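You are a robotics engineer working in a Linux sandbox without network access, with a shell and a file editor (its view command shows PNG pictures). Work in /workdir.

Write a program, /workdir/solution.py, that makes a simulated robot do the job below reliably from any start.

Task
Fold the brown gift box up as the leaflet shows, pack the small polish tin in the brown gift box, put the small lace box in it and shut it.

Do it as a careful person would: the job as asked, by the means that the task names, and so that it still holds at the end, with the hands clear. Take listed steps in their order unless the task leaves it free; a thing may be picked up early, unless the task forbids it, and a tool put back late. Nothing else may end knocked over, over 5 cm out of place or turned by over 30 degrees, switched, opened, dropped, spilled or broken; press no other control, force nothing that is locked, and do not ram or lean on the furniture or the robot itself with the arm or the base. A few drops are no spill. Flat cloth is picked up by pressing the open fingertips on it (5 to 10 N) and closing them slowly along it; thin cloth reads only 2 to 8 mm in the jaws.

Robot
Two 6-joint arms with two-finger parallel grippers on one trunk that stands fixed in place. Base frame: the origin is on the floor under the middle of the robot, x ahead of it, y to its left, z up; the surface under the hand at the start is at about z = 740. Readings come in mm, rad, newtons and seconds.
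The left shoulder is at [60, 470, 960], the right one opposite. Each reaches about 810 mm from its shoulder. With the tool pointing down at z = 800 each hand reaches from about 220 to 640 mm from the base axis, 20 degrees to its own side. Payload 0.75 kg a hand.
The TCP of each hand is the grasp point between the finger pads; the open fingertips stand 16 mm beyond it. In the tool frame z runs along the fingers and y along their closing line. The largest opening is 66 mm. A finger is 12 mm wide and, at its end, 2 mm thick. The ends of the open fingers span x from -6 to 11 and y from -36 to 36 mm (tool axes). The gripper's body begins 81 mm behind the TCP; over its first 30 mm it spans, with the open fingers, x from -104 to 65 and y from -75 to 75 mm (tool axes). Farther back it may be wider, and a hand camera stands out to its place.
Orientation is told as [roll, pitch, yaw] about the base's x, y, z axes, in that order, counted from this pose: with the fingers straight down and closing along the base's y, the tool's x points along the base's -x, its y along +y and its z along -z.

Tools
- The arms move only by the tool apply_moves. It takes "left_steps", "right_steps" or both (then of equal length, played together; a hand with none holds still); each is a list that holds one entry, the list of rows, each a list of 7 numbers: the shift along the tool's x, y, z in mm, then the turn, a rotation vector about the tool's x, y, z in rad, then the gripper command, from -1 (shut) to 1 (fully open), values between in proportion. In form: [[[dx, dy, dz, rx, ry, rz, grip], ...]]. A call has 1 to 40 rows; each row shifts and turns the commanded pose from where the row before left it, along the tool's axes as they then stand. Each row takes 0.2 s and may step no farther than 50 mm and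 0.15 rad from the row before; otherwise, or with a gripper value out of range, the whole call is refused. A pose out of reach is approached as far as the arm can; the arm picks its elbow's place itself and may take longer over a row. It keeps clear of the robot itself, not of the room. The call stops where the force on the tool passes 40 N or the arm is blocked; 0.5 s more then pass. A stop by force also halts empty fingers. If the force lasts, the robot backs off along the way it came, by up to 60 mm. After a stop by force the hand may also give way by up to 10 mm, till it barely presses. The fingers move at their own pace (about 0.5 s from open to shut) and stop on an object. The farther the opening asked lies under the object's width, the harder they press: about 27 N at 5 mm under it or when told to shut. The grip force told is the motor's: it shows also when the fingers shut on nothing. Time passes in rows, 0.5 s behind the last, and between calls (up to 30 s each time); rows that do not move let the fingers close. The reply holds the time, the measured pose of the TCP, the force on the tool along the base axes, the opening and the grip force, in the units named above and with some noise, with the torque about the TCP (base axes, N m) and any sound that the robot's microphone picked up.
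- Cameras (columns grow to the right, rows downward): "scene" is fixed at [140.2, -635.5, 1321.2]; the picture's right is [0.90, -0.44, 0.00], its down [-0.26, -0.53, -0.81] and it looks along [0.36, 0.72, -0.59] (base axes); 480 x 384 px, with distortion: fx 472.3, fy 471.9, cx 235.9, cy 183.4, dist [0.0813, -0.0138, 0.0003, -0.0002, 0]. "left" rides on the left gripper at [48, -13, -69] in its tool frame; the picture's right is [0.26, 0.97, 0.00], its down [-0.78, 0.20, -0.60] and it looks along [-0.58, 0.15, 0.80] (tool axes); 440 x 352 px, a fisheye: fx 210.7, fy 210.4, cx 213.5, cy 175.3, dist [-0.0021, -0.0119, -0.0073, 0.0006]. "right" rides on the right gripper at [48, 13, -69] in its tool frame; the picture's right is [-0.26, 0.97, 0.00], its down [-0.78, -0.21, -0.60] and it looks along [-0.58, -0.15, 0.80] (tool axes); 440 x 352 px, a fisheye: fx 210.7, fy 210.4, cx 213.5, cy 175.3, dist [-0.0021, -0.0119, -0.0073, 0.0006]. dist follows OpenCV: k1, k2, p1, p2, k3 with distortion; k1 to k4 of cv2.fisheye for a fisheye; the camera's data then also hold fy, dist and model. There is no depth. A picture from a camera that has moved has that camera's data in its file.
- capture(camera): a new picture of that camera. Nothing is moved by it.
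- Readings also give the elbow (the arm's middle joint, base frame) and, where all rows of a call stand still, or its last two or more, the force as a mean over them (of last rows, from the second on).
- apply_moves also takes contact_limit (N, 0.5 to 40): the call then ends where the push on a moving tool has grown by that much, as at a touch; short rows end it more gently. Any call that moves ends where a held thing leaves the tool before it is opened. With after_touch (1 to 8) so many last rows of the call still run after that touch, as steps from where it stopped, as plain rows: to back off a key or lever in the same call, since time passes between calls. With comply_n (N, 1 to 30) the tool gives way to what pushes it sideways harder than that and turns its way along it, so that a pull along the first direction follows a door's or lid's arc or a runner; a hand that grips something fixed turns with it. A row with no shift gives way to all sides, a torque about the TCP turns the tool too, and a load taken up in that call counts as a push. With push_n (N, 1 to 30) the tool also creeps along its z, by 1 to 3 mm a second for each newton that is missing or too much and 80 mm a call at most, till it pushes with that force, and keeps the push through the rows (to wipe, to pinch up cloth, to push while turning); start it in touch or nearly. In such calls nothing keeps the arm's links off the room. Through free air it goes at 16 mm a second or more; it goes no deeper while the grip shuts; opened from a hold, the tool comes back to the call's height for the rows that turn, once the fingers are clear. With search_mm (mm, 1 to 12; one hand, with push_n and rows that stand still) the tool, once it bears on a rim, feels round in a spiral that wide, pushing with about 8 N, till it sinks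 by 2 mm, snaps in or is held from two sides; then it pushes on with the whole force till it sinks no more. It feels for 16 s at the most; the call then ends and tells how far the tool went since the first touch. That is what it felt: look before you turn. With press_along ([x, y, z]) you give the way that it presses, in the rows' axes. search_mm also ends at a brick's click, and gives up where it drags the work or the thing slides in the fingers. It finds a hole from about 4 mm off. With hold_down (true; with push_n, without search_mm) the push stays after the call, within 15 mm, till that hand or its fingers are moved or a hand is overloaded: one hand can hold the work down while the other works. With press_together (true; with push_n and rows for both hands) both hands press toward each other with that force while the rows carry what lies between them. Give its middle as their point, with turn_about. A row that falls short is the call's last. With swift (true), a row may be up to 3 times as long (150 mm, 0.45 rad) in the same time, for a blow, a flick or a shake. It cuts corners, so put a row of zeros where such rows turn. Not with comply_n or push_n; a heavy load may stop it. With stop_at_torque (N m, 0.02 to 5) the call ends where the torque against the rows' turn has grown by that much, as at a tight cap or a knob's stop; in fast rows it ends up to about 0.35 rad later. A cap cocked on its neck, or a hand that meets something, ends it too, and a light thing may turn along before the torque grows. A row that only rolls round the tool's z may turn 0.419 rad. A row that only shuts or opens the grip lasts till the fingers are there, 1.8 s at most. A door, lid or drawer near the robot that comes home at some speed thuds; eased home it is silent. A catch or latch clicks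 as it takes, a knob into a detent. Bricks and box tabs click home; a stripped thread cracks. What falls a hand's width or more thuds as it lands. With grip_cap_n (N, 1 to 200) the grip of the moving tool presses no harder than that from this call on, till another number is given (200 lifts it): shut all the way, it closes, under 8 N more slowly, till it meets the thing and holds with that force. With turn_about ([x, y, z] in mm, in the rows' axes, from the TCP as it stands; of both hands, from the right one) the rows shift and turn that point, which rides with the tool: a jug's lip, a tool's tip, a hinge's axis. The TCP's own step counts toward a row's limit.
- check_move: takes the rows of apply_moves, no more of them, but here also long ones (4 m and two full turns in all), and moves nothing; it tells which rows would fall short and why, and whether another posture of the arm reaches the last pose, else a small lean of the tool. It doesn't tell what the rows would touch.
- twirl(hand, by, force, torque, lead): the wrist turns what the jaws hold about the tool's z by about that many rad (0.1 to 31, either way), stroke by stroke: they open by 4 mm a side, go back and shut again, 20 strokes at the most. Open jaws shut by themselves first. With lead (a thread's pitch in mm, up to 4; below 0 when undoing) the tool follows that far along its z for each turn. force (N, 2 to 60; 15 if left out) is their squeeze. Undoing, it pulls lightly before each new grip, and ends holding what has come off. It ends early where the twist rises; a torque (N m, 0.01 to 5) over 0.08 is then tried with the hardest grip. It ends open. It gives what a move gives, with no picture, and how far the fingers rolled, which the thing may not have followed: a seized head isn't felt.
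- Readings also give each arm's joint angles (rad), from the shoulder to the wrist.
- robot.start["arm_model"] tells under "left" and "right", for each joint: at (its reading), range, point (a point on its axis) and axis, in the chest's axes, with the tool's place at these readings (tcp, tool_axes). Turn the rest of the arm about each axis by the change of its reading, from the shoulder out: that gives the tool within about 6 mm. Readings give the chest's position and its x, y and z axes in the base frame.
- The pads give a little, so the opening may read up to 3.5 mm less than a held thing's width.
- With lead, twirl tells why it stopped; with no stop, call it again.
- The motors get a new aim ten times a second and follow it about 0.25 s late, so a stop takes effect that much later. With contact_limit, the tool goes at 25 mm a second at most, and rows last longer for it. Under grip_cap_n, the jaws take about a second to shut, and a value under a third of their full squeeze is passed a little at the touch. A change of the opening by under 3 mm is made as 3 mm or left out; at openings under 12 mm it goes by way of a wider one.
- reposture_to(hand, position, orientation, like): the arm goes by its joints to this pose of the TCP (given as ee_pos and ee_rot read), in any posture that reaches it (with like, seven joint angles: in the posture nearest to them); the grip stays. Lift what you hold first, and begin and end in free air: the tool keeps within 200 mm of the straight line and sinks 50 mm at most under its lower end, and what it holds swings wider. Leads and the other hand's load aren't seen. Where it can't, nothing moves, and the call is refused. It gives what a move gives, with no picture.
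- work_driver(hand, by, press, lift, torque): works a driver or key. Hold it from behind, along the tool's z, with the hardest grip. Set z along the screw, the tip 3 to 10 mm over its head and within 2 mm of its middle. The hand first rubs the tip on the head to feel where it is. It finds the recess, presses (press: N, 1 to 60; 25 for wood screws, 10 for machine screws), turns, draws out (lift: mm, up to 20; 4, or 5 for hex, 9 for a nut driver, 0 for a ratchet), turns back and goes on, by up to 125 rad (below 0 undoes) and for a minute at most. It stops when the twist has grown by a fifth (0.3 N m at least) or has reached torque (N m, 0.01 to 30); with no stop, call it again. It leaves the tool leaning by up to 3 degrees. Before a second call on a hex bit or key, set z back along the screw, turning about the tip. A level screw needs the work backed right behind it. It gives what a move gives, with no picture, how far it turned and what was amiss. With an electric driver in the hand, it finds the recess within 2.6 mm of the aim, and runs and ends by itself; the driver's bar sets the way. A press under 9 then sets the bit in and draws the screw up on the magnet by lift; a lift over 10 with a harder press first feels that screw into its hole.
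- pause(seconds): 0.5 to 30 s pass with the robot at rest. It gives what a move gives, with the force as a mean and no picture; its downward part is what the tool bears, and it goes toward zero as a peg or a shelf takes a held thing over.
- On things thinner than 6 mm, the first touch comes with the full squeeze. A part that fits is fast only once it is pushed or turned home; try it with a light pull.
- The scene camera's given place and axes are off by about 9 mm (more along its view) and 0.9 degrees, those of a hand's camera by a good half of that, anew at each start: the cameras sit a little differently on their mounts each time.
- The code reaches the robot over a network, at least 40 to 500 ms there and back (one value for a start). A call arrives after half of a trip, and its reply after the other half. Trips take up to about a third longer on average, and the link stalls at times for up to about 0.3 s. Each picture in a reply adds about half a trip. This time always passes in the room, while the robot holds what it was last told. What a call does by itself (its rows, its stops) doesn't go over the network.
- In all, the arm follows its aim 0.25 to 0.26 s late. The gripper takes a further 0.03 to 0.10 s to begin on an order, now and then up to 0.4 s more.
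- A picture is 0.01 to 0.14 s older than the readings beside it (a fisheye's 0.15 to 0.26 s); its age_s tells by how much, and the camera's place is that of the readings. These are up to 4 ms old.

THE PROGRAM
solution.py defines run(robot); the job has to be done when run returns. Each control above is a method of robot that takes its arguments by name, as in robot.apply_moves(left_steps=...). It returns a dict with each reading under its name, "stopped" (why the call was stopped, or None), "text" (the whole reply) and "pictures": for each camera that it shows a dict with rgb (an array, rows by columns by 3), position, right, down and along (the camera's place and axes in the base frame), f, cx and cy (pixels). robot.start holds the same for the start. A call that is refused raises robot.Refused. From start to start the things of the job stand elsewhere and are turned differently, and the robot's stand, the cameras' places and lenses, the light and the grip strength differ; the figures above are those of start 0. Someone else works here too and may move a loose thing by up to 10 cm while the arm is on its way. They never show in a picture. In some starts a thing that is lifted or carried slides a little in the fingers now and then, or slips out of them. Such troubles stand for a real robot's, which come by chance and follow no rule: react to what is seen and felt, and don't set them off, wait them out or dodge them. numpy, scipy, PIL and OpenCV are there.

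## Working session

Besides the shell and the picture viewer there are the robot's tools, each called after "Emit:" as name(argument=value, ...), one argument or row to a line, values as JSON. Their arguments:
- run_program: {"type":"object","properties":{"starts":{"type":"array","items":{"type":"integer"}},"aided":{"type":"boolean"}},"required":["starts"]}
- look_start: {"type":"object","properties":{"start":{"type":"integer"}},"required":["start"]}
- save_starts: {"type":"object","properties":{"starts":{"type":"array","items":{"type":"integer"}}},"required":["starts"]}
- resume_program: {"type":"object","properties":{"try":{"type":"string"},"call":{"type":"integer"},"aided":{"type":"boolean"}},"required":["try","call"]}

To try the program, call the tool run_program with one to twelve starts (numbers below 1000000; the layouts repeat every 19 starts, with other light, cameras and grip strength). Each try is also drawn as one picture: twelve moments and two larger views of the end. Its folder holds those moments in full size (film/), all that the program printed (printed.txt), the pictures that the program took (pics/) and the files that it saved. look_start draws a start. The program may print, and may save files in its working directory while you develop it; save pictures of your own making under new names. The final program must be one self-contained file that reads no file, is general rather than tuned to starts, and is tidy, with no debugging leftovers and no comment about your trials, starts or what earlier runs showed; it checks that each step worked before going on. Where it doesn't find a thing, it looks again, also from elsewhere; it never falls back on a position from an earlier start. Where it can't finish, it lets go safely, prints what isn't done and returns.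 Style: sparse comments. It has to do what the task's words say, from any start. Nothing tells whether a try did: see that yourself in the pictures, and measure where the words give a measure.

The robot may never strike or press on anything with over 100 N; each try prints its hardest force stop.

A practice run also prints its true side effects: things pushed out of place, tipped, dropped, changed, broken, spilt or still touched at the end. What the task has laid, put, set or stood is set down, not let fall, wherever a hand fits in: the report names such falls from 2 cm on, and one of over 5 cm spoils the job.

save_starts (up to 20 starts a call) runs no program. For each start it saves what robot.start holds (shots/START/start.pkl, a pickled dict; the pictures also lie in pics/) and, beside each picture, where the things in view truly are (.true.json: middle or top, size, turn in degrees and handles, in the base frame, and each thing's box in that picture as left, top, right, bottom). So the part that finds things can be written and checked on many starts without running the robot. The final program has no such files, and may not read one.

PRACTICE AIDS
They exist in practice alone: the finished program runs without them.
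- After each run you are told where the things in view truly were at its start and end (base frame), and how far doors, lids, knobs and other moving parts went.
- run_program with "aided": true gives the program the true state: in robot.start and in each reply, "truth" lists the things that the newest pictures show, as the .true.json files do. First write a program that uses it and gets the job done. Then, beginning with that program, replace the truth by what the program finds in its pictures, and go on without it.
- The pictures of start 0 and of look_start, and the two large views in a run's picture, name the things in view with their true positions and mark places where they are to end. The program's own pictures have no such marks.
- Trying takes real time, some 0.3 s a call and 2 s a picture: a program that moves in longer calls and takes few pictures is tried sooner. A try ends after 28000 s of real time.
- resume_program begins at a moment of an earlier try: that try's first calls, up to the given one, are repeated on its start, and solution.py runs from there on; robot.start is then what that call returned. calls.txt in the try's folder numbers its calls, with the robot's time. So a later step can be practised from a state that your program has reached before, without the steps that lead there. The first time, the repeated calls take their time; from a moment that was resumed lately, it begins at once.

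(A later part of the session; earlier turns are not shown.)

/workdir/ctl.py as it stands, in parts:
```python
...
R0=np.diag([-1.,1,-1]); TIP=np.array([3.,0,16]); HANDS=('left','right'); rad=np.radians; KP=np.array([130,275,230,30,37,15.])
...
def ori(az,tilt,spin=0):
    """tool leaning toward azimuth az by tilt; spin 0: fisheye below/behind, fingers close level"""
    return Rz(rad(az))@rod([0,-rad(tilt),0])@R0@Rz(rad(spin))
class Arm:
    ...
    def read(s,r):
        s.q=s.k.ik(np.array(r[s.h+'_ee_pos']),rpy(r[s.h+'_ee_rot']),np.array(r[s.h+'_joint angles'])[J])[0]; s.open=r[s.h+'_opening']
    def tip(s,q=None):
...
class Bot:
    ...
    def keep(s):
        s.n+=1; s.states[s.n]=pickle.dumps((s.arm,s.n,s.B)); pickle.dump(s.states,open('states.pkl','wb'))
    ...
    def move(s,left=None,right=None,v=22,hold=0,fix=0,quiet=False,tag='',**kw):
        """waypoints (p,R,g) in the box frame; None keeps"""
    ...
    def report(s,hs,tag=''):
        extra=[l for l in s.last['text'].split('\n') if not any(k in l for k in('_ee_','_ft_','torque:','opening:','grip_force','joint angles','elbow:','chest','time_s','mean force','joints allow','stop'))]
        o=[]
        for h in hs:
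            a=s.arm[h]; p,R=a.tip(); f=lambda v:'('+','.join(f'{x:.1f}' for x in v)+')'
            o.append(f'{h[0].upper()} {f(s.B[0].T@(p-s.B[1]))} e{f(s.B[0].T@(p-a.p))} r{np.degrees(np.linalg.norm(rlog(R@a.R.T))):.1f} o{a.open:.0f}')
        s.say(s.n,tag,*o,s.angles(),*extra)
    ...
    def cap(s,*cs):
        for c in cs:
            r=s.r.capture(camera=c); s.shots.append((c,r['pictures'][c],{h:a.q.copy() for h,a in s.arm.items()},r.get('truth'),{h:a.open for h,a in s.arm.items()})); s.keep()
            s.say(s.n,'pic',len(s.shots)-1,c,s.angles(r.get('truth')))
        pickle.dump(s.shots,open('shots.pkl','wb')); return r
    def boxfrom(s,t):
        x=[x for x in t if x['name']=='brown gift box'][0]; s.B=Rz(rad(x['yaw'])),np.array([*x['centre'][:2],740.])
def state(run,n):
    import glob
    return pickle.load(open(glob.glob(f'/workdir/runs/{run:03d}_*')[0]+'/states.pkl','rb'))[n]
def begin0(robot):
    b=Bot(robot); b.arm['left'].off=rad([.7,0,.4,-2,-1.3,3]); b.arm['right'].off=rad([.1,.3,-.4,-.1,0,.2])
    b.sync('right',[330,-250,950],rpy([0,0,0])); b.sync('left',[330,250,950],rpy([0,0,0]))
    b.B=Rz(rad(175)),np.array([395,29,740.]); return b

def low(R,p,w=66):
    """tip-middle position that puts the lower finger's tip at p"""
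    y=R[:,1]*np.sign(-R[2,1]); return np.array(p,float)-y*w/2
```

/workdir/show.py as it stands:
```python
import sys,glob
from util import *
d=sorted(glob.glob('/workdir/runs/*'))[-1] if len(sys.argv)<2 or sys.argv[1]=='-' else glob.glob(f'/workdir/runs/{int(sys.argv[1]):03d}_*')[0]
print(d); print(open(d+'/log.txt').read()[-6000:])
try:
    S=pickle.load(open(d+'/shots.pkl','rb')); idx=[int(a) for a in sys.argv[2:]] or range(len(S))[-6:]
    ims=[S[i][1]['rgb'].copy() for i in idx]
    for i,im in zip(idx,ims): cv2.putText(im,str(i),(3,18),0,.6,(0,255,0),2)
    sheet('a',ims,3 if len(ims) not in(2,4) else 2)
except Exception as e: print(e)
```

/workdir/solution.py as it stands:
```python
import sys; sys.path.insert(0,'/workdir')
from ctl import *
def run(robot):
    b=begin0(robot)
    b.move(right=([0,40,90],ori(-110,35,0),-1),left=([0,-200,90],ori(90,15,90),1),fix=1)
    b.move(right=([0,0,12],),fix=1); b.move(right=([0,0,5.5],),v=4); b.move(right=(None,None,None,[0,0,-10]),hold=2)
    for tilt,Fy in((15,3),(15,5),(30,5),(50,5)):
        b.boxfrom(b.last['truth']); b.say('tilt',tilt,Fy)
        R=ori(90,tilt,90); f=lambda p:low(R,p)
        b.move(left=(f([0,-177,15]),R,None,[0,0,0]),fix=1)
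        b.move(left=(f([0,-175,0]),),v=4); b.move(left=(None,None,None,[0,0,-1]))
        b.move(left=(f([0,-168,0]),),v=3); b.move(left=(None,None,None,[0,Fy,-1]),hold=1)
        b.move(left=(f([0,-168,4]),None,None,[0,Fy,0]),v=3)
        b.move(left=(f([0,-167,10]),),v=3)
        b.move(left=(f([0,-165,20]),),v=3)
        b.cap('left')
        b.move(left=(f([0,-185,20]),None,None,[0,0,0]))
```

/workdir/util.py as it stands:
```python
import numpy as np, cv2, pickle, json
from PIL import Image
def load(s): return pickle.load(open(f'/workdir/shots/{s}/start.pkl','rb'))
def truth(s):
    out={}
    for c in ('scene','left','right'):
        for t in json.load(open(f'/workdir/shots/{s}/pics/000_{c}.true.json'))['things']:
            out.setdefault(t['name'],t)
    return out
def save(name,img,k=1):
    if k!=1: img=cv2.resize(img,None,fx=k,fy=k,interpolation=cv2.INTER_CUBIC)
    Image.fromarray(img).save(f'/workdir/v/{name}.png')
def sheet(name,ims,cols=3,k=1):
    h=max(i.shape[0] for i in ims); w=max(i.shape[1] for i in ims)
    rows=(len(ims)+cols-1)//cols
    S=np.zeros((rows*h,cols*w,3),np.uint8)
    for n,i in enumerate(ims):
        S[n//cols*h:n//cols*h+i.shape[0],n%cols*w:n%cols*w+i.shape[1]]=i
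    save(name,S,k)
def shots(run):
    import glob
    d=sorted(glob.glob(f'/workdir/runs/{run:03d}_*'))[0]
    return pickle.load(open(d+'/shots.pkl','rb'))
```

Emit:
run_program(
  starts=[0],
  aided=true,
)

```text
start 0: the program crashed; ended at 3 s after 2 calls; force stops 0; side effects: none; picture: runs/009_start0/film.png
truly, at the start (base frame, mm): brown gift box middle [395.0, 29.0, 741.0], turned 175.0 degrees; small polish tin middle [316.0, 283.0, 749.0], turned -86.0 degrees; brown gift box inside top [395.0, 28.0, 743.0], turned 175.0 degrees; small lace box middle [538.0, 285.0, 749.0], turned -131.0 degrees; shoe cream jar middle [378.0, 455.0, 766.0], turned -85.0 degrees; shoe cream jar middle [463.0, 455.0, 766.0], turned -100.0 degrees; brown gift box right back ear middle [277.0, -50.0, 741.0], turned to 0.0 degrees (shut 90.0, open 0.0); brown gift box right side middle [285.0, 40.0, 741.0], turned to 0.0 degrees (shut 90.0, open 0.0); shoe cream jar middle [548.0, 455.0, 766.0], turned -70.0 degrees; brown gift box back wall middle [387.0, -61.0, 741.0], turned to -0.0 degrees (shut 90.0, open 0.0); brown gift box right lid wing middle [279.0, -140.0, 741.0], turned to 0.0 degrees (shut 90.0, open 0.0); foot rest middle [403.0, 540.0, 753.0], turned 0.0 degrees; brown gift box lid middle [379.0, -146.0, 741.0], turned to -0.0 degrees (shut 90.0, open 0.0); brown gift box right front ear middle [293.0, 132.0, 741.0], turned to -0.0 degrees (shut 90.0, open 0.0); brown gift box inner wall middle [408.0, 174.0, 741.0], turned to -0.0 degrees (shut 90.0, open 0.0); thumb nut middle [528.0, 540.0, 747.0], turned 0.0 degrees
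truly, at the end (base frame, mm): brown gift box middle [395.0, 29.0, 741.0], turned 175.0 degrees; small polish tin middle [316.0, 283.0, 749.0], turned -86.0 degrees; brown gift box inside top [395.0, 28.0, 743.0], turned 175.0 degrees; small lace box middle [538.0, 285.0, 749.0], turned -131.0 degrees; brown gift box lid flap middle [371.0, -227.0, 741.0], turned to 0.0 degrees (shut 90.0, open 0.0); brown gift box lid middle [379.0, -146.0, 741.0], turned to -0.0 degrees (shut 90.0, open 0.0); brown gift box right lid wing middle [279.0, -140.0, 741.0], turned to 0.0 degrees (shut 90.0, open 0.0); brown gift box inner wall middle [408.0, 174.0, 741.0], turned to -0.0 degrees (shut 90.0, open 0.0); brown gift box right front ear middle [293.0, 132.0, 741.0], turned to -0.0 degrees (shut 90.0, open 0.0); brown gift box wall top middle [406.0, 147.0, 741.0], turned to -0.0 degrees (shut 90.0, open 0.0); brown gift box front wall middle [403.0, 120.0, 741.0], turned to -0.0 degrees (shut 90.0, open 0.0); brown gift box left lid wing middle [478.0, -158.0, 741.0], turned to 0.0 degrees (shut 90.0, open 0.0); shoe cream jar middle [378.0, 455.0, 766.0], turned -85.0 degrees; brown gift box back wall middle [387.0, -61.0, 741.0], turned to -0.0 degrees (shut 90.0, open 0.0); brown gift box right back ear middle [277.0, -50.0, 741.0], turned to 0.0 degrees (shut 90.0, open 0.0); brown gift box right side middle [285.0, 40.0, 741.0], turned to 0.0 degrees (shut 90.0, open 0.0)
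truly, parts that move: brown gift box right back ear turns from 90 (shut) to 0 (open) degrees: 0 at the start, 0 to 0 on the way, 0 at the end; brown gift box right side turns from 90 (shut) to 0 (open) degrees: 0 at the start, 0 to 0 on the way, 0 at the end; brown gift box back wall turns from 90 (shut) to 0 (open) degrees: -0 at the start, -0 to -0 on the way, -0 at the end; brown gift box right lid wing turns from 90 (shut) to 0 (open) degrees: 0 at the start, 0 to 0 on the way, 0 at the end; brown gift box lid turns from 90 (shut) to 0 (open) degrees: -0 at the start, -0 to -0 on the way, -0 at the end; brown gift box right front ear turns from 90 (shut) to 0 (open) degrees: -0 at the start, -0 to -0 on the way, -0 at the end; brown gift box inner wall turns from 90 (shut) to 0 (open) degrees: -0 at the start, -0 to -0 on the way, -0 at the end; brown gift box lid flap turns from 90 (shut) to 0 (open) degrees: 0 at the start, 0 to 0 on the way, 0 at the end
Traceback (most recent call last):
  File "solution.py", line 5, in run
    b.move(right=([0,40,90],ori(-110,35,0),-1),left=([0,-200,90],ori(90,15,90),1),fix=1)
    ~~~~~~^^^^^^^^^^^^^^^^^^^^^^^^^^^^^^^^^^^^^^^^^^^^^^^^^^^^^^^^^^^^^^^^^^^^^^^^^^^^^^
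  File "/workdir/ctl.py", line 69, in move
    s.send({h:s.arm[h].rows(dense[h]+dense[h][-1:]*hold) for h in paths},**kw)
              ~~~~~~~~~~~~~^^^^^^^^^^^^^^^^^^^^^^^^^^^^^
  File "/workdir/ctl.py", line 32, in rows
    if np.any(s.qc<s.k.rng[:,0]+.005) or np.any(s.qc>s.k.rng[:,1]-.005): raise ValueError(f'{s.h} limit {p} {s.qc}')
                                                                         ^^^^^^^^^^^^^^^^^^^^^^^^^^^^^^^^^^^^^^^^^^^
ValueError: left limit [407.69909623 229.62681985 836.04595874] [0.46745758 0.34500591 1.84780746 0.35621935 0.90432584 3.11002797]
```

```bash
cd /workdir; python3 show.py
```

```text
/workdir/runs/009_start0

[Errno 2] No such file or directory: '/workdir/runs/009_start0/shots.pkl'
```

```bash
cd /workdir; cat > dry.py <<'E'
"""kinematic dry run of solution.py: python3 dry.py [start] or dry.py run call"""
import sys,os,runpy
from util import *; import ctl; from ctl import *
class Mock:
    def __init__(s,n,st=None):
        s.start=load(n); s.start['truth']=list(truth(n).values()); s.b=None
    def reply(s,hs):
        r=dict(s.start)
        for h,a in s.b.arm.items():
            q=getattr(a,'qd',a.q) if hs.get(h) is None else hs[h]; p,R=a.k.fk(q)
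            r[h+'_ee_pos']=p; r[h+'_ee_rot']=Rot.from_matrix(R@R0).as_euler('xyz'); r[h+'_joint angles']=np.insert(q,2,0); r[h+'_opening']=33*(a.g+1)
        if len(sys.argv)>2: r['truth']=[dict(name='brown gift box',centre=list(s.b.B[1]),yaw=np.degrees(np.arctan2(s.b.B[0][1,0],s.b.B[0][0,0])),tilt=0)]
        return r
    def reposture_to(s,hand,position,orientation,**k):
        a=s.b.arm[hand]; return s.reply({hand:a.k.ik(a.pc,a.Rc,a.q)[0]})
    def apply_moves(s,**k):
        for h in HANDS:
            for r in k.get(h+'_steps',[[]])[0]:
                assert np.linalg.norm(r[:3])<=50 and np.linalg.norm(r[3:6])<=.15 and abs(r[6])<=1,(h,r)
        return s.reply({})
    def pause(s,**k): return s.reply({})
    def capture(s,camera): return s.reply({})
m=Mock(int(sys.argv[1]) if len(sys.argv)>1 else 0); init=Bot.__init__
def hook(s,*a,**k): init(s,*a,**k); m.b=s
Bot.__init__=hook; Bot.keep=lambda s:setattr(s,'n',s.n+1); ctl.DRY=True
os.makedirs('/tmp/dry',exist_ok=True); os.chdir('/tmp/dry')
runpy.run_path('/workdir/solution.py')['run'](m); print('dry ok',m.b.n)
E
sed -i 's/ori(90,15,90)/ori(90,15,-90)/; s/ori(90,tilt,90)/ori(90,tilt,-90)/' solution.py; python3 dry.py 2>&1 | tail -3
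```

```text
dry ok 46
```

Emit:
run_program(
  starts=[0],
  aided=true,
)

```text
start 0: the program ran to its end; ended at 63 s after 51 calls; force stops 0; side effects: care box is still touched; picture: runs/010_start0/film.png
truly, at the start (base frame, mm): brown gift box middle [395.0, 29.0, 741.0], turned 175.0 degrees; small polish tin middle [316.0, 283.0, 749.0], turned -86.0 degrees; brown gift box inside top [395.0, 28.0, 743.0], turned 175.0 degrees; small lace box middle [538.0, 285.0, 749.0], turned -131.0 degrees; shoe cream jar middle [378.0, 455.0, 766.0], turned -85.0 degrees; shoe cream jar middle [463.0, 455.0, 766.0], turned -100.0 degrees; brown gift box right back ear middle [277.0, -50.0, 741.0], turned to 0.0 degrees (shut 90.0, open 0.0); brown gift box right side middle [285.0, 40.0, 741.0], turned to 0.0 degrees (shut 90.0, open 0.0); shoe cream jar middle [548.0, 455.0, 766.0], turned -70.0 degrees; brown gift box back wall middle [387.0, -61.0, 741.0], turned to -0.0 degrees (shut 90.0, open 0.0); brown gift box right lid wing middle [279.0, -140.0, 741.0], turned to 0.0 degrees (shut 90.0, open 0.0); foot rest middle [403.0, 540.0, 753.0], turned 0.0 degrees; brown gift box lid middle [379.0, -146.0, 741.0], turned to -0.0 degrees (shut 90.0, open 0.0); brown gift box right front ear middle [293.0, 132.0, 741.0], turned to -0.0 degrees (shut 90.0, open 0.0); brown gift box inner wall middle [408.0, 174.0, 741.0], turned to -0.0 degrees (shut 90.0, open 0.0); thumb nut middle [528.0, 540.0, 747.0], turned 0.0 degrees
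truly, at the end (base frame, mm): brown gift box middle [393.0, 24.0, 741.0], turned 174.0 degrees; small polish tin middle [316.0, 283.0, 749.0], turned -86.0 degrees; brown gift box inside top [393.0, 23.0, 743.0], turned 174.0 degrees; small lace box middle [538.0, 285.0, 749.0], turned -131.0 degrees; brown gift box inner wall middle [408.0, 169.0, 742.0], turned to 0.0 degrees (shut 90.0, open 0.0); brown gift box wall top middle [405.0, 142.0, 742.0], turned to -0.1 degrees (shut 90.0, open 0.0); brown gift box back wall middle [384.0, -66.0, 741.0], turned to 0.0 degrees (shut 90.0, open 0.0); brown gift box front wall middle [403.0, 115.0, 742.0], turned to 0.0 degrees (shut 90.0, open 0.0); brown gift box right side middle [283.0, 36.0, 742.0], turned to 0.0 degrees (shut 90.0, open 0.0); brown gift box left side middle [504.0, 13.0, 742.0], turned to 0.0 degrees (shut 90.0, open 0.0); brown gift box right back ear middle [274.0, -54.0, 742.0], turned to 0.0 degrees (shut 90.0, open 0.0); brown gift box left back ear middle [494.0, -77.0, 742.0], turned to 0.0 degrees (shut 90.0, open 0.0); brown gift box right front ear middle [293.0, 128.0, 742.0], turned to 0.0 degrees (shut 90.0, open 0.0); brown gift box left front ear middle [513.0, 105.0, 742.0], turned to 0.0 degrees (shut 90.0, open 0.0); brown gift box lid middle [376.0, -151.0, 742.0], turned to -0.0 degrees (shut 90.0, open 0.0); brown gift box right lid wing middle [276.0, -144.0, 742.0], turned to 0.0 degrees (shut 90.0, open 0.0)
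truly, parts that move: brown gift box right back ear turns from 90 (shut) to 0 (open) degrees: 0 at the start, 0 to 0 on the way, 0 at the end; brown gift box right side turns from 90 (shut) to 0 (open) degrees: 0 at the start, 0 to 0 on the way, 0 at the end; brown gift box back wall turns from 90 (shut) to 0 (open) degrees: -0 at the start, -0 to -0 on the way, 0 at the end; brown gift box right lid wing turns from 90 (shut) to 0 (open) degrees: 0 at the start, 0 to 0 on the way, 0 at the end; brown gift box lid turns from 90 (shut) to 0 (open) degrees: -0 at the start, -0 to -0 on the way, -0 at the end; brown gift box right front ear turns from 90 (shut) to 0 (open) degrees: -0 at the start, -0 to -0 on the way, 0 at the end; brown gift box inner wall turns from 90 (shut) to 0 (open) degrees: -0 at the start, -0 to 5.9 on the way, 0 at the end; brown gift box lid flap turns from 90 (shut) to 0 (open) degrees: 0 at the start, 0 to 0 on the way, 0 at the end
```

```bash
cd /workdir; python3 show.py
```

```text
/workdir/runs/010_start0
4  L (-0.2,-199.5,90.2) e(-0.2,0.5,0.2) r0.3 o66 R (-0.2,37.9,89.9) e(-0.2,-2.1,-0.1) r0.5 o0 box [395.0, 29.0, 741.0] 175.0 0 
6  R (1.2,-1.0,11.8) e(1.2,-1.0,-0.2) r0.3 o0 box [395.0, 29.0, 741.0] 175.0 0 
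7  R (-1.0,-1.1,7.2) e(-1.0,-1.1,1.7) r0.3 o0 box [395.0, 29.0, 741.0] 175.0 0 
8  R (0.9,1.1,5.1) e(0.9,1.1,-0.4) r0.6 o0 box [394.0, 28.0, 741.0] 175.0 0 
tilt 15 3
9  L (-0.1,-145.3,23.5) e(-0.1,-0.2,-0.1) r0.3 o66 box [394.0, 28.0, 741.0] 175.0 0 
10  L (-0.7,-142.3,8.4) e(-0.7,0.8,-0.2) r0.4 o66 box [394.0, 28.0, 741.0] 175.0 0 
11  L (-0.6,-142.3,8.0) e(-0.6,0.8,-0.6) r0.5 o66 box [394.0, 28.0, 741.0] 175.0 0 
12  L (-0.4,-138.8,7.9) e(-0.4,-2.7,-0.7) r0.3 o66 box [394.0, 28.0, 741.0] 175.0 0 
13  L (-0.1,-135.4,8.8) e(-0.1,0.7,0.2) r0.4 o66 box [394.0, 27.0, 741.0] 175.0 0 
14  L (-0.3,-135.5,11.3) e(-0.3,0.6,-1.3) r0.5 o66 box [394.0, 27.0, 741.0] 175.0 0 fw=1
15  L (-0.8,-134.9,16.7) e(-0.8,0.2,-1.8) r0.7 o66 box [394.0, 27.0, 741.0] 175.0 0 fw=3 iw=1 wt=2
16  L (-1.4,-128.1,30.8) e(-1.4,5.1,2.3) r0.9 o66 box [394.0, 27.0, 741.0] 175.0 0 iw=1 wt=1
17 pic 0 left box [394.0, 27.0, 741.0] 175.0 0 iw=1 wt=1
18  L (-1.6,-152.1,28.8) e(-1.6,1.0,0.3) r0.3 o66 box [394.0, 27.0, 741.0] 175.0 0 iw=1 wt=1
tilt 15 5
20  L (-0.6,-144.9,22.7) e(-0.6,0.2,-0.9) r0.1 o66 box [394.0, 27.0, 741.0] 175.0 0 iw=1 wt=1
21  L (-0.4,-141.5,8.2) e(-0.4,1.6,-0.4) r0.1 o66 box [393.0, 27.0, 741.0] 175.0 0 iw=1 wt=1
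22  L (-0.9,-141.3,8.0) e(-0.9,1.9,-0.6) r0.6 o65 box [393.0, 26.0, 741.0] 175.0 0 iw=1 wt=1
23  L (0.4,-138.6,7.8) e(0.4,-2.5,-0.8) r0.4 o66 box [393.0, 26.0, 741.0] 175.0 0 iw=1 wt=1
24  L (0.2,-134.5,8.5) e(0.2,1.6,-0.1) r0.4 o66 box [393.0, 26.0, 741.0] 174.0 0 iw=1 wt=1
25  L (-0.0,-134.6,11.5) e(-0.0,1.5,-1.1) r0.4 o66 box [394.0, 26.0, 741.0] 174.0 0 fw=2 iw=1 wt=1
26  L (-0.0,-134.0,17.2) e(-0.0,1.1,-1.3) r0.5 o66 box [394.0, 25.0, 741.0] 174.0 0 fw=4 iw=2 wt=2
27  L (-0.2,-132.4,27.2) e(-0.2,0.7,-1.4) r0.4 o66 box [394.0, 25.0, 741.0] 174.0 0 fw=7 iw=5 wt=6
28 pic 1 left box [394.0, 25.0, 741.0] 174.0 0 fw=7 iw=5 wt=6
29  L (-1.5,-153.1,29.2) e(-1.5,0.0,0.6) r0.3 o66 box [394.0, 25.0, 741.0] 174.0 0 
tilt 30 5
31  L (0.9,-147.4,30.7) e(0.9,1.0,-0.8) r0.2 o66 box [394.0, 25.0, 741.0] 174.0 0 
32  L (-0.1,-144.1,17.4) e(-0.1,2.3,0.9) r0.5 o66 box [394.0, 25.0, 741.0] 174.0 0 
33  L (0.2,-145.2,16.0) e(0.2,1.2,-0.5) r1.0 o65 box [394.0, 25.0, 741.0] 174.0 0 
34  L (-1.2,-143.9,16.3) e(-1.2,-4.5,-0.2) r0.7 o66 box [394.0, 25.0, 741.0] 174.0 0 
35  L (-1.3,-139.6,18.5) e(-1.3,-0.2,2.0) r0.8 o66 box [393.0, 25.0, 741.0] 174.0 0 
36  L (-1.1,-139.4,19.8) e(-1.1,0.0,-0.7) r0.5 o66 box [394.0, 25.0, 741.0] 174.0 0 fw=1
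37  L (-1.3,-139.0,25.7) e(-1.3,-0.6,-0.8) r0.7 o66 box [393.0, 25.0, 741.0] 174.0 0 fw=3 iw=2 wt=2
38  L (-1.6,-137.0,35.4) e(-1.6,-0.5,-1.1) r0.8 o66 box [393.0, 25.0, 741.0] 174.0 0 fw=5 iw=6 wt=6
39 pic 2 left box [393.0, 25.0, 741.0] 174.0 0 fw=5 iw=6 wt=6
40  L (0.7,-156.2,36.7) e(0.7,0.2,0.2) r0.8 o66 box [394.0, 25.0, 741.0] 174.0 0 
tilt 50 5
42  L (1.0,-156.2,39.4) e(1.0,-0.4,-0.9) r0.4 o66 box [394.0, 25.0, 741.0] 174.0 0 
43  L (-2.1,-152.1,25.8) e(-2.1,1.7,0.5) r0.3 o66 box [393.0, 25.0, 741.0] 174.0 0 
44  L (-1.9,-152.2,25.6) e(-1.9,1.6,0.3) r0.6 o65 box [393.0, 25.0, 741.0] 174.0 0 
45  L (-3.6,-151.3,25.4) e(-3.6,-4.5,0.1) r1.5 o65 box [393.0, 25.0, 741.0] 174.0 0 
46  L (-1.6,-146.6,26.1) e(-1.6,0.2,0.8) r0.9 o66 box [393.0, 25.0, 741.0] 174.0 0 
47  L (6.5,-138.0,33.1) e(6.5,8.8,3.8) r1.4 o66 box [393.0, 24.0, 741.0] 174.0 0 
48  L (6.4,-135.9,39.2) e(6.4,9.9,4.0) r1.4 o66 box [393.0, 24.0, 741.0] 174.0 0 
49  L (5.7,-134.8,49.0) e(5.7,9.0,3.7) r1.3 o66 box [393.0, 24.0, 741.0] 174.0 0 
50 pic 3 left box [393.0, 24.0, 741.0] 174.0 0 
51  L (1.1,-163.2,46.0) e(1.1,0.5,0.7) r0.4 o66 box [393.0, 24.0, 741.0] 174.0 0 
```

```bash
cd /workdir
cat > solution.py <<'E'
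import sys; sys.path.insert(0,'/workdir')
from ctl import *
def run(robot):
    b=begin0(robot)
    R=ori(180,15,90); f=lambda x,z:low(R,[x,15,z])
    b.move(left=([-30,-30,90],ori(100,45,0),-1),right=(f(150,90),R,1),fix=1)
    b.move(left=([-30,-30,14],),fix=1); b.move(left=([-30,-30,6],),v=4); b.move(left=(None,None,None,[0,0,-10]),hold=2)
    b.boxfrom(b.last['truth'])
    b.move(right=(f(141,15),),fix=1); b.move(right=(f(140,0),),v=4); b.move(right=(f(135,0),None,None,[-5,0,0]),v=3,hold=1)
    b.cap('right')
    for t in(10,20,30,45):
        c,s=np.cos(rad(t)),np.sin(rad(t)); b.move(right=(f(86.6+48*c,48*s),None,None,[-5*c,0,-3*s]),v=4)
    b.move(right=(f(110,32),None,None,[-1,0,0]),v=4)
    for x,z in((100,30),(88,30),(75,25),(62,18),(55,10)):
        b.move(right=[(f(90,min(z+4,30)),),(f(x,z),None,None,[-1,0,0])][x>85:],v=5,hold=2); b.cap('right')
        b.move(right=[(f(x+15,z),None,None,[0,0,0]),(f(135,25),)],v=6,hold=3)
    b.cap('right','left')
    for i in range(3): b.last=robot.pause(seconds=10); b.keep(); b.report([])
E
python3 dry.py 2>&1 | tail -3
```

```text
    if np.any(s.qc<s.k.rng[:,0]+.005) or np.any(s.qc>s.k.rng[:,1]-.005): raise ValueError(f'{s.h} limit {p} {s.qc}')
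                                                                         ^^^^^^^^^^^^^^^^^^^^^^^^^^^^^^^^^^^^^^^^^^^
ValueError: right limit [284.9834676   23.56790182 763.54102849] [ 1.23782073  0.81877864  1.25817791 -0.30019168  1.0110064   3.05082535]
```

```bash
cd /workdir; sed -i 's/ori(180,15,90)/ori(180,15,-90)/; s/\[-30,-30,/[-45,-30,/g; s/low(R,\[x,15,z\])/low(R,[x,40,z])/' solution.py; python3 dry.py 2>&1 | tail -3; python3 -c "
from ctl import *
print(ori(180,15,-90).round(2))"
```

```text
dry ok 35
[[ 0.    0.97 -0.26]
 [ 1.   -0.    0.  ]
 [-0.   -0.26 -0.97]]
```

Emit:
run_program(
  starts=[0],
  aided=true,
)

```text
start 0: the program ran to its end; ended at 97 s after 38 calls; force stops 0; side effects: care box is still touched; picture: runs/011_start0/film.png
truly, at the start (base frame, mm): brown gift box middle [395.0, 29.0, 741.0], turned 175.0 degrees; small polish tin middle [316.0, 283.0, 749.0], turned -86.0 degrees; brown gift box inside top [395.0, 28.0, 743.0], turned 175.0 degrees; small lace box middle [538.0, 285.0, 749.0], turned -131.0 degrees; shoe cream jar middle [378.0, 455.0, 766.0], turned -85.0 degrees; shoe cream jar middle [463.0, 455.0, 766.0], turned -100.0 degrees; brown gift box right back ear middle [277.0, -50.0, 741.0], turned to 0.0 degrees (shut 90.0, open 0.0); brown gift box right side middle [285.0, 40.0, 741.0], turned to 0.0 degrees (shut 90.0, open 0.0); shoe cream jar middle [548.0, 455.0, 766.0], turned -70.0 degrees; brown gift box back wall middle [387.0, -61.0, 741.0], turned to -0.0 degrees (shut 90.0, open 0.0); brown gift box right lid wing middle [279.0, -140.0, 741.0], turned to 0.0 degrees (shut 90.0, open 0.0); foot rest middle [403.0, 540.0, 753.0], turned 0.0 degrees; brown gift box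 lid middle [379.0, -146.0, 741.0], turned to -0.0 degrees (shut 90.0, open 0.0); brown gift box right front ear middle [293.0, 132.0, 741.0], turned to -0.0 degrees (shut 90.0, open 0.0); brown gift box inner wall middle [408.0, 174.0, 741.0], turned to -0.0 degrees (shut 90.0, open 0.0); thumb nut middle [528.0, 540.0, 747.0], turned 0.0 degrees
truly, at the end (base frame, mm): brown gift box middle [396.0, 31.0, 741.0], turned 176.0 degrees; small polish tin middle [316.0, 283.0, 749.0], turned -86.0 degrees; brown gift box inside top [396.0, 29.0, 743.0], turned 176.0 degrees; small lace box middle [538.0, 285.0, 749.0], turned -131.0 degrees; brown gift box right side middle [286.0, 38.0, 742.0], turned to 0.3 degrees (shut 90.0, open 0.0); brown gift box front wall middle [402.0, 121.0, 742.0], turned to 0.0 degrees (shut 90.0, open 0.0); brown gift box right back ear middle [280.0, -52.0, 742.0], turned to 0.0 degrees (shut 90.0, open 0.0); brown gift box left side middle [506.0, 23.0, 742.0], turned to 0.0 degrees (shut 90.0, open 0.0); brown gift box left front ear middle [513.0, 115.0, 742.0], turned to 0.0 degrees (shut 90.0, open 0.0); brown gift box wall top middle [404.0, 148.0, 742.0], turned to -0.0 degrees (shut 90.0, open 0.0); brown gift box inner wall middle [406.0, 175.0, 742.0], turned to -0.0 degrees (shut 90.0, open 0.0); brown gift box back wall middle [390.0, -60.0, 741.0], turned to 0.0 degrees (shut 90.0, open 0.0); brown gift box right front ear middle [292.0, 130.0, 742.0], turned to 0.0 degrees (shut 90.0, open 0.0); brown gift box left back ear middle [500.0, -67.0, 742.0], turned to 0.0 degrees (shut 90.0, open 0.0); brown gift box right lid wing middle [284.0, -141.0, 742.0], turned to 0.0 degrees (shut 90.0, open 0.0); brown gift box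 lid middle [384.0, -145.0, 742.0], turned to -0.0 degrees (shut 90.0, open 0.0)
truly, parts that move: brown gift box right back ear turns from 90 (shut) to 0 (open) degrees: 0 at the start, 0 to 0 on the way, 0 at the end; brown gift box right side turns from 90 (shut) to 0 (open) degrees: 0 at the start, 0 to 7 on the way, 0.3 at the end; brown gift box back wall turns from 90 (shut) to 0 (open) degrees: -0 at the start, -0 to -0 on the way, 0 at the end; brown gift box right lid wing turns from 90 (shut) to 0 (open) degrees: 0 at the start, 0 to 0 on the way, 0 at the end; brown gift box lid turns from 90 (shut) to 0 (open) degrees: -0 at the start, -0 to -0 on the way, -0 at the end; brown gift box right front ear turns from 90 (shut) to 0 (open) degrees: -0 at the start, -0 to -0 on the way, 0 at the end; brown gift box inner wall turns from 90 (shut) to 0 (open) degrees: -0 at the start, -0 to -0 on the way, -0 at the end; brown gift box lid flap turns from 90 (shut) to 0 (open) degrees: 0 at the start, 0 to 0 on the way, 0 at the end
```

```bash
cd /workdir; python3 show.py
```

```text
/workdir/runs/011_start0
4  L (-44.9,-30.1,89.8) e(0.1,-0.1,-0.2) r0.2 o0 R (117.9,40.8,98.5) e(-0.2,0.8,-0.1) r0.1 o66 box [395.0, 29.0, 741.0] 175.0 0 
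6  L (-46.1,-30.2,14.0) e(-1.1,-0.2,0.0) r0.2 o0 box [395.0, 29.0, 741.0] 175.0 0 
7  L (-47.5,-30.2,6.2) e(-2.5,-0.2,0.2) r0.5 o0 box [395.0, 29.0, 741.0] 175.0 0 
8  L (-47.7,-30.4,5.8) e(-2.7,-0.4,-0.2) r1.0 o0 box [395.0, 29.0, 741.0] 175.0 0 
10  R (109.7,39.2,22.9) e(0.6,-0.8,-0.6) r0.3 o66 box [395.0, 30.0, 741.0] 175.0 0 
11  R (105.4,38.3,8.9) e(-2.7,-1.7,0.4) r0.4 o66 box [395.0, 30.0, 741.0] 175.0 0 
12  R (100.1,39.5,8.5) e(-3.0,-0.5,-0.1) r0.6 o66 box [395.0, 30.0, 741.0] 175.0 0 
13 pic 0 right box [395.0, 30.0, 741.0] 175.0 0 
14  R (98.4,40.9,14.5) e(-3.6,0.9,-2.4) r0.9 o66 box [396.0, 30.0, 741.0] 176.0 0 rs=7
15  R (86.4,41.4,27.2) e(-13.5,1.4,2.2) r1.3 o66 box [397.0, 30.0, 741.0] 176.0 0 
16  R (84.1,41.9,33.7) e(-12.2,1.9,1.1) r1.0 o66 box [397.0, 30.0, 741.0] 176.0 0 
17  R (78.8,43.3,42.7) e(-9.9,3.3,0.2) r1.0 o66 box [397.0, 30.0, 741.0] 176.0 0 
18  R (75.2,41.2,40.9) e(-2.9,1.2,0.4) r0.3 o66 box [397.0, 30.0, 741.0] 176.0 0 
19  R (65.0,40.4,38.5) e(-3.2,0.4,-0.0) r0.4 o66 box [397.0, 30.0, 741.0] 176.0 0 
20 pic 1 right box [397.0, 30.0, 741.0] 176.0 0 
21  R (102.8,38.3,35.3) e(-0.4,-1.7,1.7) r0.5 o66 box [396.0, 30.0, 741.0] 176.0 0 
22  R (51.6,41.0,38.2) e(-4.6,1.0,-0.4) r0.1 o66 box [396.0, 30.0, 741.0] 176.0 0 
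23 pic 2 right box [396.0, 30.0, 741.0] 176.0 0 
24  R (102.6,38.2,34.4) e(-0.5,-1.8,0.9) r0.3 o66 box [396.0, 30.0, 741.0] 176.0 0 
25  R (40.8,41.7,33.1) e(-2.3,1.7,-0.5) r0.3 o66 box [396.0, 30.0, 741.0] 176.0 0 
26 pic 3 right box [396.0, 30.0, 741.0] 176.0 0 
27  R (101.6,37.0,35.5) e(-1.6,-3.0,1.9) r0.5 o66 box [396.0, 30.0, 741.0] 176.0 0 
28  R (25.4,41.4,26.8) e(-4.7,1.4,0.3) r0.3 o66 box [396.0, 30.0, 741.0] 176.0 0 
29 pic 4 right box [396.0, 30.0, 741.0] 176.0 0 
30  R (101.3,39.0,35.6) e(-1.8,-1.0,2.1) r0.2 o66 box [396.0, 30.0, 741.0] 176.0 0 
31  R (18.5,41.1,20.3) e(-4.6,1.1,1.8) r0.2 o66 box [396.0, 30.0, 741.0] 176.0 0 
32 pic 5 right box [396.0, 30.0, 741.0] 176.0 0 
33  R (101.2,38.7,35.1) e(-2.0,-1.3,1.6) r0.5 o66 box [396.0, 30.0, 741.0] 176.0 0 
34 pic 6 right box [396.0, 30.0, 741.0] 176.0 0 
35 pic 7 left box [396.0, 30.0, 741.0] 176.0 0 
36  box [396.0, 30.0, 741.0] 176.0 0 
37  box [396.0, 30.0, 741.0] 176.0 0 
38  box [396.0, 31.0, 741.0] 176.0 0 
```

View /workdir/v/a.png

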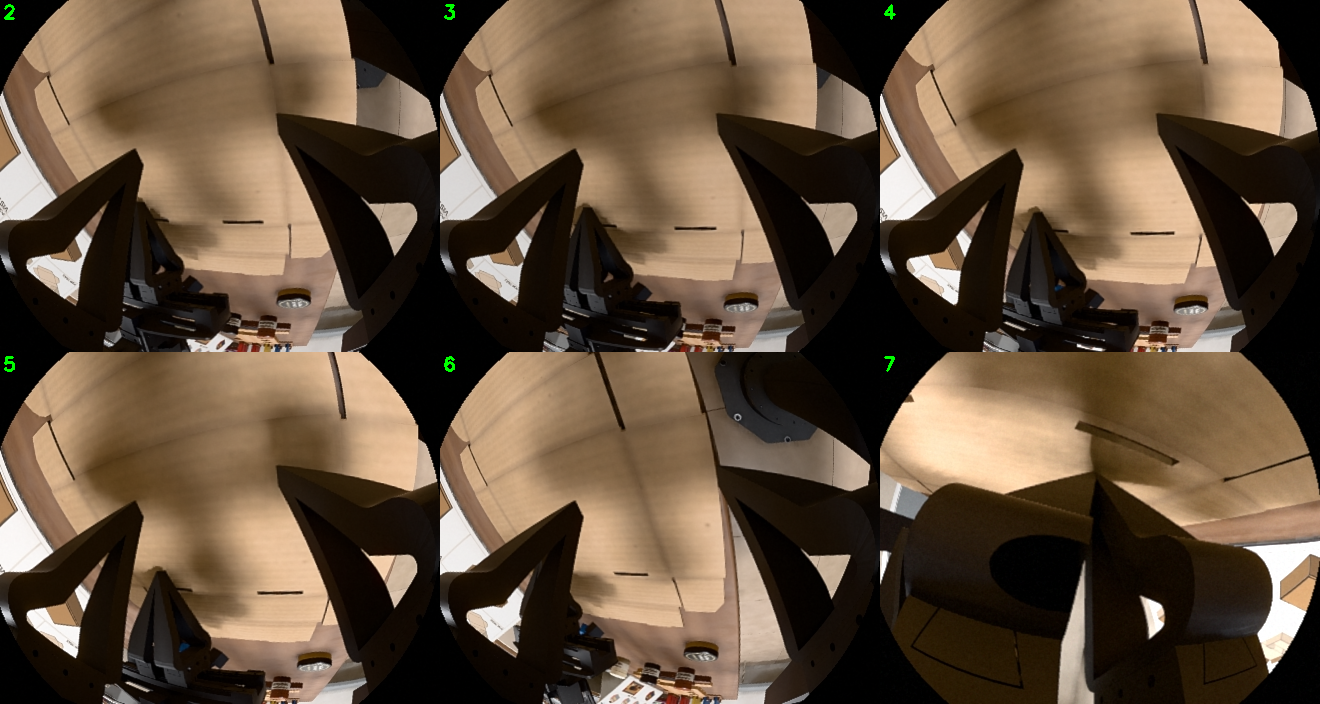

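```bash
cd /workdir; cat > solution.py <<'E'
import sys; sys.path.insert(0,'/workdir')
from ctl import *
def run(robot):
    b=Bot(robot,state(11,8)); R=ori(180,15,-90); f=lambda x,z:low(R,[x,40,z])
    b.move(left=(None,None,None,[0,0,-14]),hold=2)
    for N in(9,):
        b.boxfrom(b.last['truth'])
        b.move(right=(f(141,15),R,1,[0,0,0]),fix=1); b.move(right=(f(140,0),),v=4); b.move(right=(f(134,0),None,None,[-N,0,-1]),left=(None,None,None,[N*.5,0,-14]),v=3,hold=1)
        for t in(5,10,15,20,30,45):
            c,s=np.cos(rad(t)),np.sin(rad(t)); b.move(right=(f(86.6+47*c,47*s),None,None,[-N*c,0,-N*s]),v=4)
    b.move(right=(f(110,32),None,None,[-1,0,0]),left=(None,None,None,[0,0,-14]),v=4)
    for x,z in((100,30),(88,30),(75,25),(62,18),(55,10)):
        b.move(right=[(f(90,min(z+4,30)),),(f(x,z),None,None,[-1,0,0])][x>85:],v=5,hold=2)
        b.move(right=[(f(x+15,z),None,None,[0,0,0]),(f(135,25),)],v=6,hold=3)
    b.cap('right','left')
    for i in range(3): b.last=robot.pause(seconds=10); b.keep(); b.report([])
E
python3 dry.py 0 r 2>&1 | tail -3
```

```text
dry ok 34
```

Emit:
resume_program(
  try="011_start0",
  call=8,
  aided=true,
)

```text
start 0: the program ran to its end; ended at 97 s after 26 calls; force stops 0; side effects: care box is still touched; picture: runs/012_start0/film.png
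truly, at the start (base frame, mm): brown gift box middle [395.0, 29.0, 741.0], turned 175.0 degrees; small polish tin middle [316.0, 283.0, 749.0], turned -86.0 degrees; brown gift box inside top [395.0, 28.0, 743.0], turned 175.0 degrees; small lace box middle [538.0, 285.0, 749.0], turned -131.0 degrees; shoe cream jar middle [378.0, 455.0, 766.0], turned -85.0 degrees; shoe cream jar middle [463.0, 455.0, 766.0], turned -100.0 degrees; brown gift box right back ear middle [277.0, -50.0, 741.0], turned to 0.0 degrees (shut 90.0, open 0.0); brown gift box right side middle [285.0, 40.0, 741.0], turned to 0.0 degrees (shut 90.0, open 0.0); shoe cream jar middle [548.0, 455.0, 766.0], turned -70.0 degrees; brown gift box back wall middle [387.0, -61.0, 741.0], turned to -0.0 degrees (shut 90.0, open 0.0); brown gift box right lid wing middle [279.0, -140.0, 741.0], turned to 0.0 degrees (shut 90.0, open 0.0); foot rest middle [403.0, 540.0, 753.0], turned 0.0 degrees; brown gift box lid middle [379.0, -146.0, 741.0], turned to -0.0 degrees (shut 90.0, open 0.0); brown gift box right front ear middle [293.0, 132.0, 741.0], turned to -0.0 degrees (shut 90.0, open 0.0); brown gift box inner wall middle [408.0, 174.0, 741.0], turned to -0.0 degrees (shut 90.0, open 0.0); thumb nut middle [528.0, 540.0, 747.0], turned 0.0 degrees
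truly, at the end (base frame, mm): brown gift box middle [399.0, 29.0, 741.0], turned 177.0 degrees; small polish tin middle [316.0, 283.0, 749.0], turned -86.0 degrees; brown gift box inside top [399.0, 27.0, 743.0], turned 177.0 degrees; small lace box middle [538.0, 285.0, 749.0], turned -131.0 degrees; brown gift box right side middle [288.0, 35.0, 742.0], turned to 0.1 degrees (shut 90.0, open 0.0); brown gift box front wall middle [404.0, 120.0, 742.0], turned to 0.1 degrees (shut 90.0, open 0.0); brown gift box right back ear middle [283.0, -55.0, 742.0], turned to 0.0 degrees (shut 90.0, open 0.0); brown gift box left side middle [509.0, 23.0, 742.0], turned to 0.0 degrees (shut 90.0, open 0.0); brown gift box left front ear middle [514.0, 115.0, 742.0], turned to 0.0 degrees (shut 90.0, open 0.0); brown gift box wall top middle [405.0, 147.0, 742.0], turned to -0.0 degrees (shut 90.0, open 0.0); brown gift box inner wall middle [407.0, 174.0, 742.0], turned to -0.0 degrees (shut 90.0, open 0.0); brown gift box right front ear middle [294.0, 128.0, 742.0], turned to 0.0 degrees (shut 90.0, open 0.0); brown gift box back wall middle [394.0, -61.0, 741.0], turned to -0.0 degrees (shut 90.0, open 0.0); brown gift box left back ear middle [504.0, -67.0, 742.0], turned to 0.0 degrees (shut 90.0, open 0.0); brown gift box right lid wing middle [289.0, -144.0, 742.0], turned to 0.0 degrees (shut 90.0, open 0.0); brown gift box lid middle [389.0, -147.0, 741.0], turned to -0.0 degrees (shut 90.0, open 0.0)
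truly, parts that move: brown gift box right back ear turns from 90 (shut) to 0 (open) degrees: 0 at the start, 0 to 0 on the way, 0 at the end; brown gift box right side turns from 90 (shut) to 0 (open) degrees: 0 at the start, 0 to 12.2 on the way, 0.1 at the end; brown gift box back wall turns from 90 (shut) to 0 (open) degrees: -0 at the start, -0 to -0 on the way, -0 at the end; brown gift box right lid wing turns from 90 (shut) to 0 (open) degrees: 0 at the start, 0 to 0 on the way, 0 at the end; brown gift box lid turns from 90 (shut) to 0 (open) degrees: -0 at the start, -0 to -0 on the way, -0 at the end; brown gift box right front ear turns from 90 (shut) to 0 (open) degrees: -0 at the start, -0 to -0 on the way, 0 at the end; brown gift box inner wall turns from 90 (shut) to 0 (open) degrees: -0 at the start, -0 to -0 on the way, -0 at the end; brown gift box lid flap turns from 90 (shut) to 0 (open) degrees: 0 at the start, 0 to 0 on the way, 0 at the end
```

```bash
cd /workdir; python3 show.py
```

```text
/workdir/runs/012_start0
9  L (-47.6,-30.5,5.8) e(-2.6,-0.5,-0.2) r1.2 o0 box [395.0, 29.0, 741.0] 175.0 0 
10  R (109.4,40.5,23.8) e(0.3,0.5,0.2) r0.4 o66 box [395.0, 30.0, 741.0] 175.0 0 
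11  R (107.9,39.1,8.3) e(-0.2,-0.9,-0.3) r0.3 o66 box [395.0, 30.0, 741.0] 175.0 0 
12  L (-46.2,-31.4,5.6) e(-1.2,-1.4,-0.4) r1.6 o0 R (100.4,38.8,8.5) e(-1.7,-1.2,-0.1) r1.4 o66 box [395.0, 30.0, 741.0] 175.0 0 
13  R (98.9,40.9,10.4) e(-2.6,0.9,-2.2) r1.4 o66 box [396.0, 30.0, 741.0] 176.0 0 rs=2
14  R (98.6,41.1,12.9) e(-2.4,1.1,-3.8) r1.5 o66 box [396.0, 30.0, 741.0] 176.0 0 rs=5
15  R (98.3,40.9,15.9) e(-1.8,0.9,-4.8) r1.5 o66 box [396.0, 30.0, 741.0] 176.0 0 rs=9
16  R (96.8,42.1,18.8) e(-2.1,2.1,-5.9) r1.5 o66 box [397.0, 30.0, 741.0] 176.0 0 rs=12
17  R (76.1,46.1,30.1) e(-19.3,6.1,-1.9) r1.7 o66 box [397.0, 29.0, 741.0] 177.0 0 
18  R (73.0,47.4,36.6) e(-15.0,7.4,-5.2) r1.4 o66 box [397.0, 29.0, 741.0] 177.0 0 
19  L (-45.4,-32.6,5.7) e(-0.4,-2.6,-0.3) r1.8 o0 R (74.4,41.6,39.4) e(-3.7,1.6,-1.1) r0.3 o66 box [397.0, 29.0, 741.0] 177.0 0 
20  R (65.9,40.7,39.0) e(-2.2,0.7,0.5) r0.3 o66 box [397.0, 29.0, 741.0] 177.0 0 
21  R (102.0,40.1,34.2) e(-1.2,0.1,0.7) r0.4 o66 box [398.0, 29.0, 741.0] 177.0 0 
22  R (53.7,41.0,38.7) e(-2.5,1.0,0.1) r0.1 o66 box [398.0, 29.0, 741.0] 177.0 0 
23  R (102.7,40.1,34.1) e(-0.4,0.1,0.6) r0.5 o66 box [398.0, 29.0, 741.0] 177.0 0 
24  R (41.9,40.5,33.4) e(-1.2,0.5,-0.2) r0.2 o66 box [398.0, 29.0, 741.0] 177.0 0 
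25  R (102.1,39.4,35.0) e(-1.1,-0.6,1.5) r0.4 o66 box [398.0, 29.0, 741.0] 177.0 0 
26  R (26.7,41.3,26.8) e(-3.4,1.3,0.2) r0.2 o66 box [398.0, 29.0, 741.0] 177.0 0 
27  R (101.8,39.6,34.9) e(-1.3,-0.4,1.4) r0.7 o66 box [398.0, 29.0, 741.0] 177.0 0 
28  R (19.9,40.8,18.5) e(-3.2,0.8,-0.0) r0.3 o66 box [398.0, 29.0, 741.0] 177.0 0 
29  R (101.0,39.2,33.1) e(-2.2,-0.8,-0.4) r0.7 o66 box [398.0, 29.0, 741.0] 177.0 0 
30 pic 0 right box [398.0, 29.0, 741.0] 177.0 0 
31 pic 1 left box [398.0, 29.0, 741.0] 177.0 0 
32  box [399.0, 29.0, 741.0] 177.0 0 
33  box [399.0, 29.0, 741.0] 177.0 0 
34  box [399.0, 29.0, 741.0] 177.0 0 
```

```bash
cd /workdir
cat > solution.py <<'E'
import sys; sys.path.insert(0,'/workdir')
from ctl import *
def run(robot):
    b=Bot(robot,state(10,8)); R=ori(90,20,-90); f=lambda y,z,R=R:low(R,[0,y,z])
    b.boxfrom(b.last['truth']); N=6
    b.move(right=[([0,0,25],None,None,[0,0,0]),([0,45,25],),([0,45,5.5],),(None,None,None,[0,0,-12])],v=8,hold=1); b.boxfrom(b.last['truth'])
    b.move(left=(f(-177,15),R,1,[0,0,0]),fix=1); b.move(left=(f(-175,0),),v=4); b.move(left=(f(-168,0),None,None,[0,N,-1]),v=3,hold=1)
    for y,z in((-167,10),(-165,20),(-161,30),(-155,40),(-147,50),(-137,55),(-125,55),(-110,55)):
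        b.move(left=(f(y,z),None,None,[0,N if z<45 else 3,0]),v=5)
    b.cap('left')
    R2=ori(90,50,-90)
    b.move(left=(f(-150,40),None,None,[0,0,0]),v=6); b.move(left=(f(-190,30),),hold=3); b.cap('left','right')
E
python3 dry.py 0 r 2>&1 | tail -3
```

```text
dry ok 25
```

Emit:
resume_program(
  try="010_start0",
  call=8,
  aided=true,
)

```text
start 0: the program ran to its end; ended at 39 s after 18 calls; force stops 0; side effects: care box is still touched; picture: runs/013_start0/film.png
truly, at the start (base frame, mm): brown gift box middle [395.0, 29.0, 741.0], turned 175.0 degrees; small polish tin middle [316.0, 283.0, 749.0], turned -86.0 degrees; brown gift box inside top [395.0, 28.0, 743.0], turned 175.0 degrees; small lace box middle [538.0, 285.0, 749.0], turned -131.0 degrees; shoe cream jar middle [378.0, 455.0, 766.0], turned -85.0 degrees; shoe cream jar middle [463.0, 455.0, 766.0], turned -100.0 degrees; brown gift box right back ear middle [277.0, -50.0, 741.0], turned to 0.0 degrees (shut 90.0, open 0.0); brown gift box right side middle [285.0, 40.0, 741.0], turned to 0.0 degrees (shut 90.0, open 0.0); shoe cream jar middle [548.0, 455.0, 766.0], turned -70.0 degrees; brown gift box back wall middle [387.0, -61.0, 741.0], turned to -0.0 degrees (shut 90.0, open 0.0); brown gift box right lid wing middle [279.0, -140.0, 741.0], turned to 0.0 degrees (shut 90.0, open 0.0); foot rest middle [403.0, 540.0, 753.0], turned 0.0 degrees; brown gift box lid middle [379.0, -146.0, 741.0], turned to -0.0 degrees (shut 90.0, open 0.0); brown gift box right front ear middle [293.0, 132.0, 741.0], turned to -0.0 degrees (shut 90.0, open 0.0); brown gift box inner wall middle [408.0, 174.0, 741.0], turned to -0.0 degrees (shut 90.0, open 0.0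); thumb nut middle [528.0, 540.0, 747.0], turned 0.0 degrees
truly, at the end (base frame, mm): brown gift box middle [391.0, 22.0, 741.0], turned 174.0 degrees; small polish tin middle [316.0, 283.0, 749.0], turned -86.0 degrees; brown gift box inside top [391.0, 21.0, 743.0], turned 174.0 degrees; small lace box middle [538.0, 285.0, 749.0], turned -131.0 degrees; brown gift box back wall middle [382.0, -68.0, 741.0], turned to 0.0 degrees (shut 90.0, open 0.0); brown gift box inner wall middle [406.0, 167.0, 743.0], turned to -1.5 degrees (shut 90.0, open 0.0); brown gift box wall top middle [403.0, 140.0, 742.0], turned to 3.8 degrees (shut 90.0, open 0.0); brown gift box front wall middle [400.0, 113.0, 742.0], turned to 0.1 degrees (shut 90.0, open 0.0); brown gift box right back ear middle [272.0, -56.0, 742.0], turned to 0.0 degrees (shut 90.0, open 0.0); brown gift box left back ear middle [492.0, -79.0, 742.0], turned to 0.0 degrees (shut 90.0, open 0.0); brown gift box right side middle [281.0, 33.0, 742.0], turned to 0.0 degrees (shut 90.0, open 0.0); brown gift box left side middle [501.0, 11.0, 742.0], turned to 0.0 degrees (shut 90.0, open 0.0); brown gift box lid middle [373.0, -153.0, 742.0], turned to -0.0 degrees (shut 90.0, open 0.0); brown gift box right front ear middle [290.0, 125.0, 742.0], turned to 0.0 degrees (shut 90.0, open 0.0); brown gift box left front ear middle [510.0, 103.0, 742.0], turned to 0.0 degrees (shut 90.0, open 0.0); brown gift box right lid wing middle [274.0, -146.0, 742.0], turned to 0.0 degrees (shut 90.0, open 0.0)
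truly, parts that move: brown gift box right back ear turns from 90 (shut) to 0 (open) degrees: 0 at the start, 0 to 0 on the way, 0 at the end; brown gift box right side turns from 90 (shut) to 0 (open) degrees: 0 at the start, 0 to 0 on the way, 0 at the end; brown gift box back wall turns from 90 (shut) to 0 (open) degrees: -0 at the start, -0 to -0 on the way, 0 at the end; brown gift box right lid wing turns from 90 (shut) to 0 (open) degrees: 0 at the start, 0 to 0 on the way, 0 at the end; brown gift box lid turns from 90 (shut) to 0 (open) degrees: -0 at the start, -0 to -0 on the way, -0 at the end; brown gift box right front ear turns from 90 (shut) to 0 (open) degrees: -0 at the start, -0 to -0 on the way, 0 at the end; brown gift box inner wall turns from 90 (shut) to 0 (open) degrees: -0 at the start, -1.5 to 14.5 on the way, -1.5 at the end; brown gift box lid flap turns from 90 (shut) to 0 (open) degrees: 0 at the start, 0 to 0 on the way, 0 at the end
```

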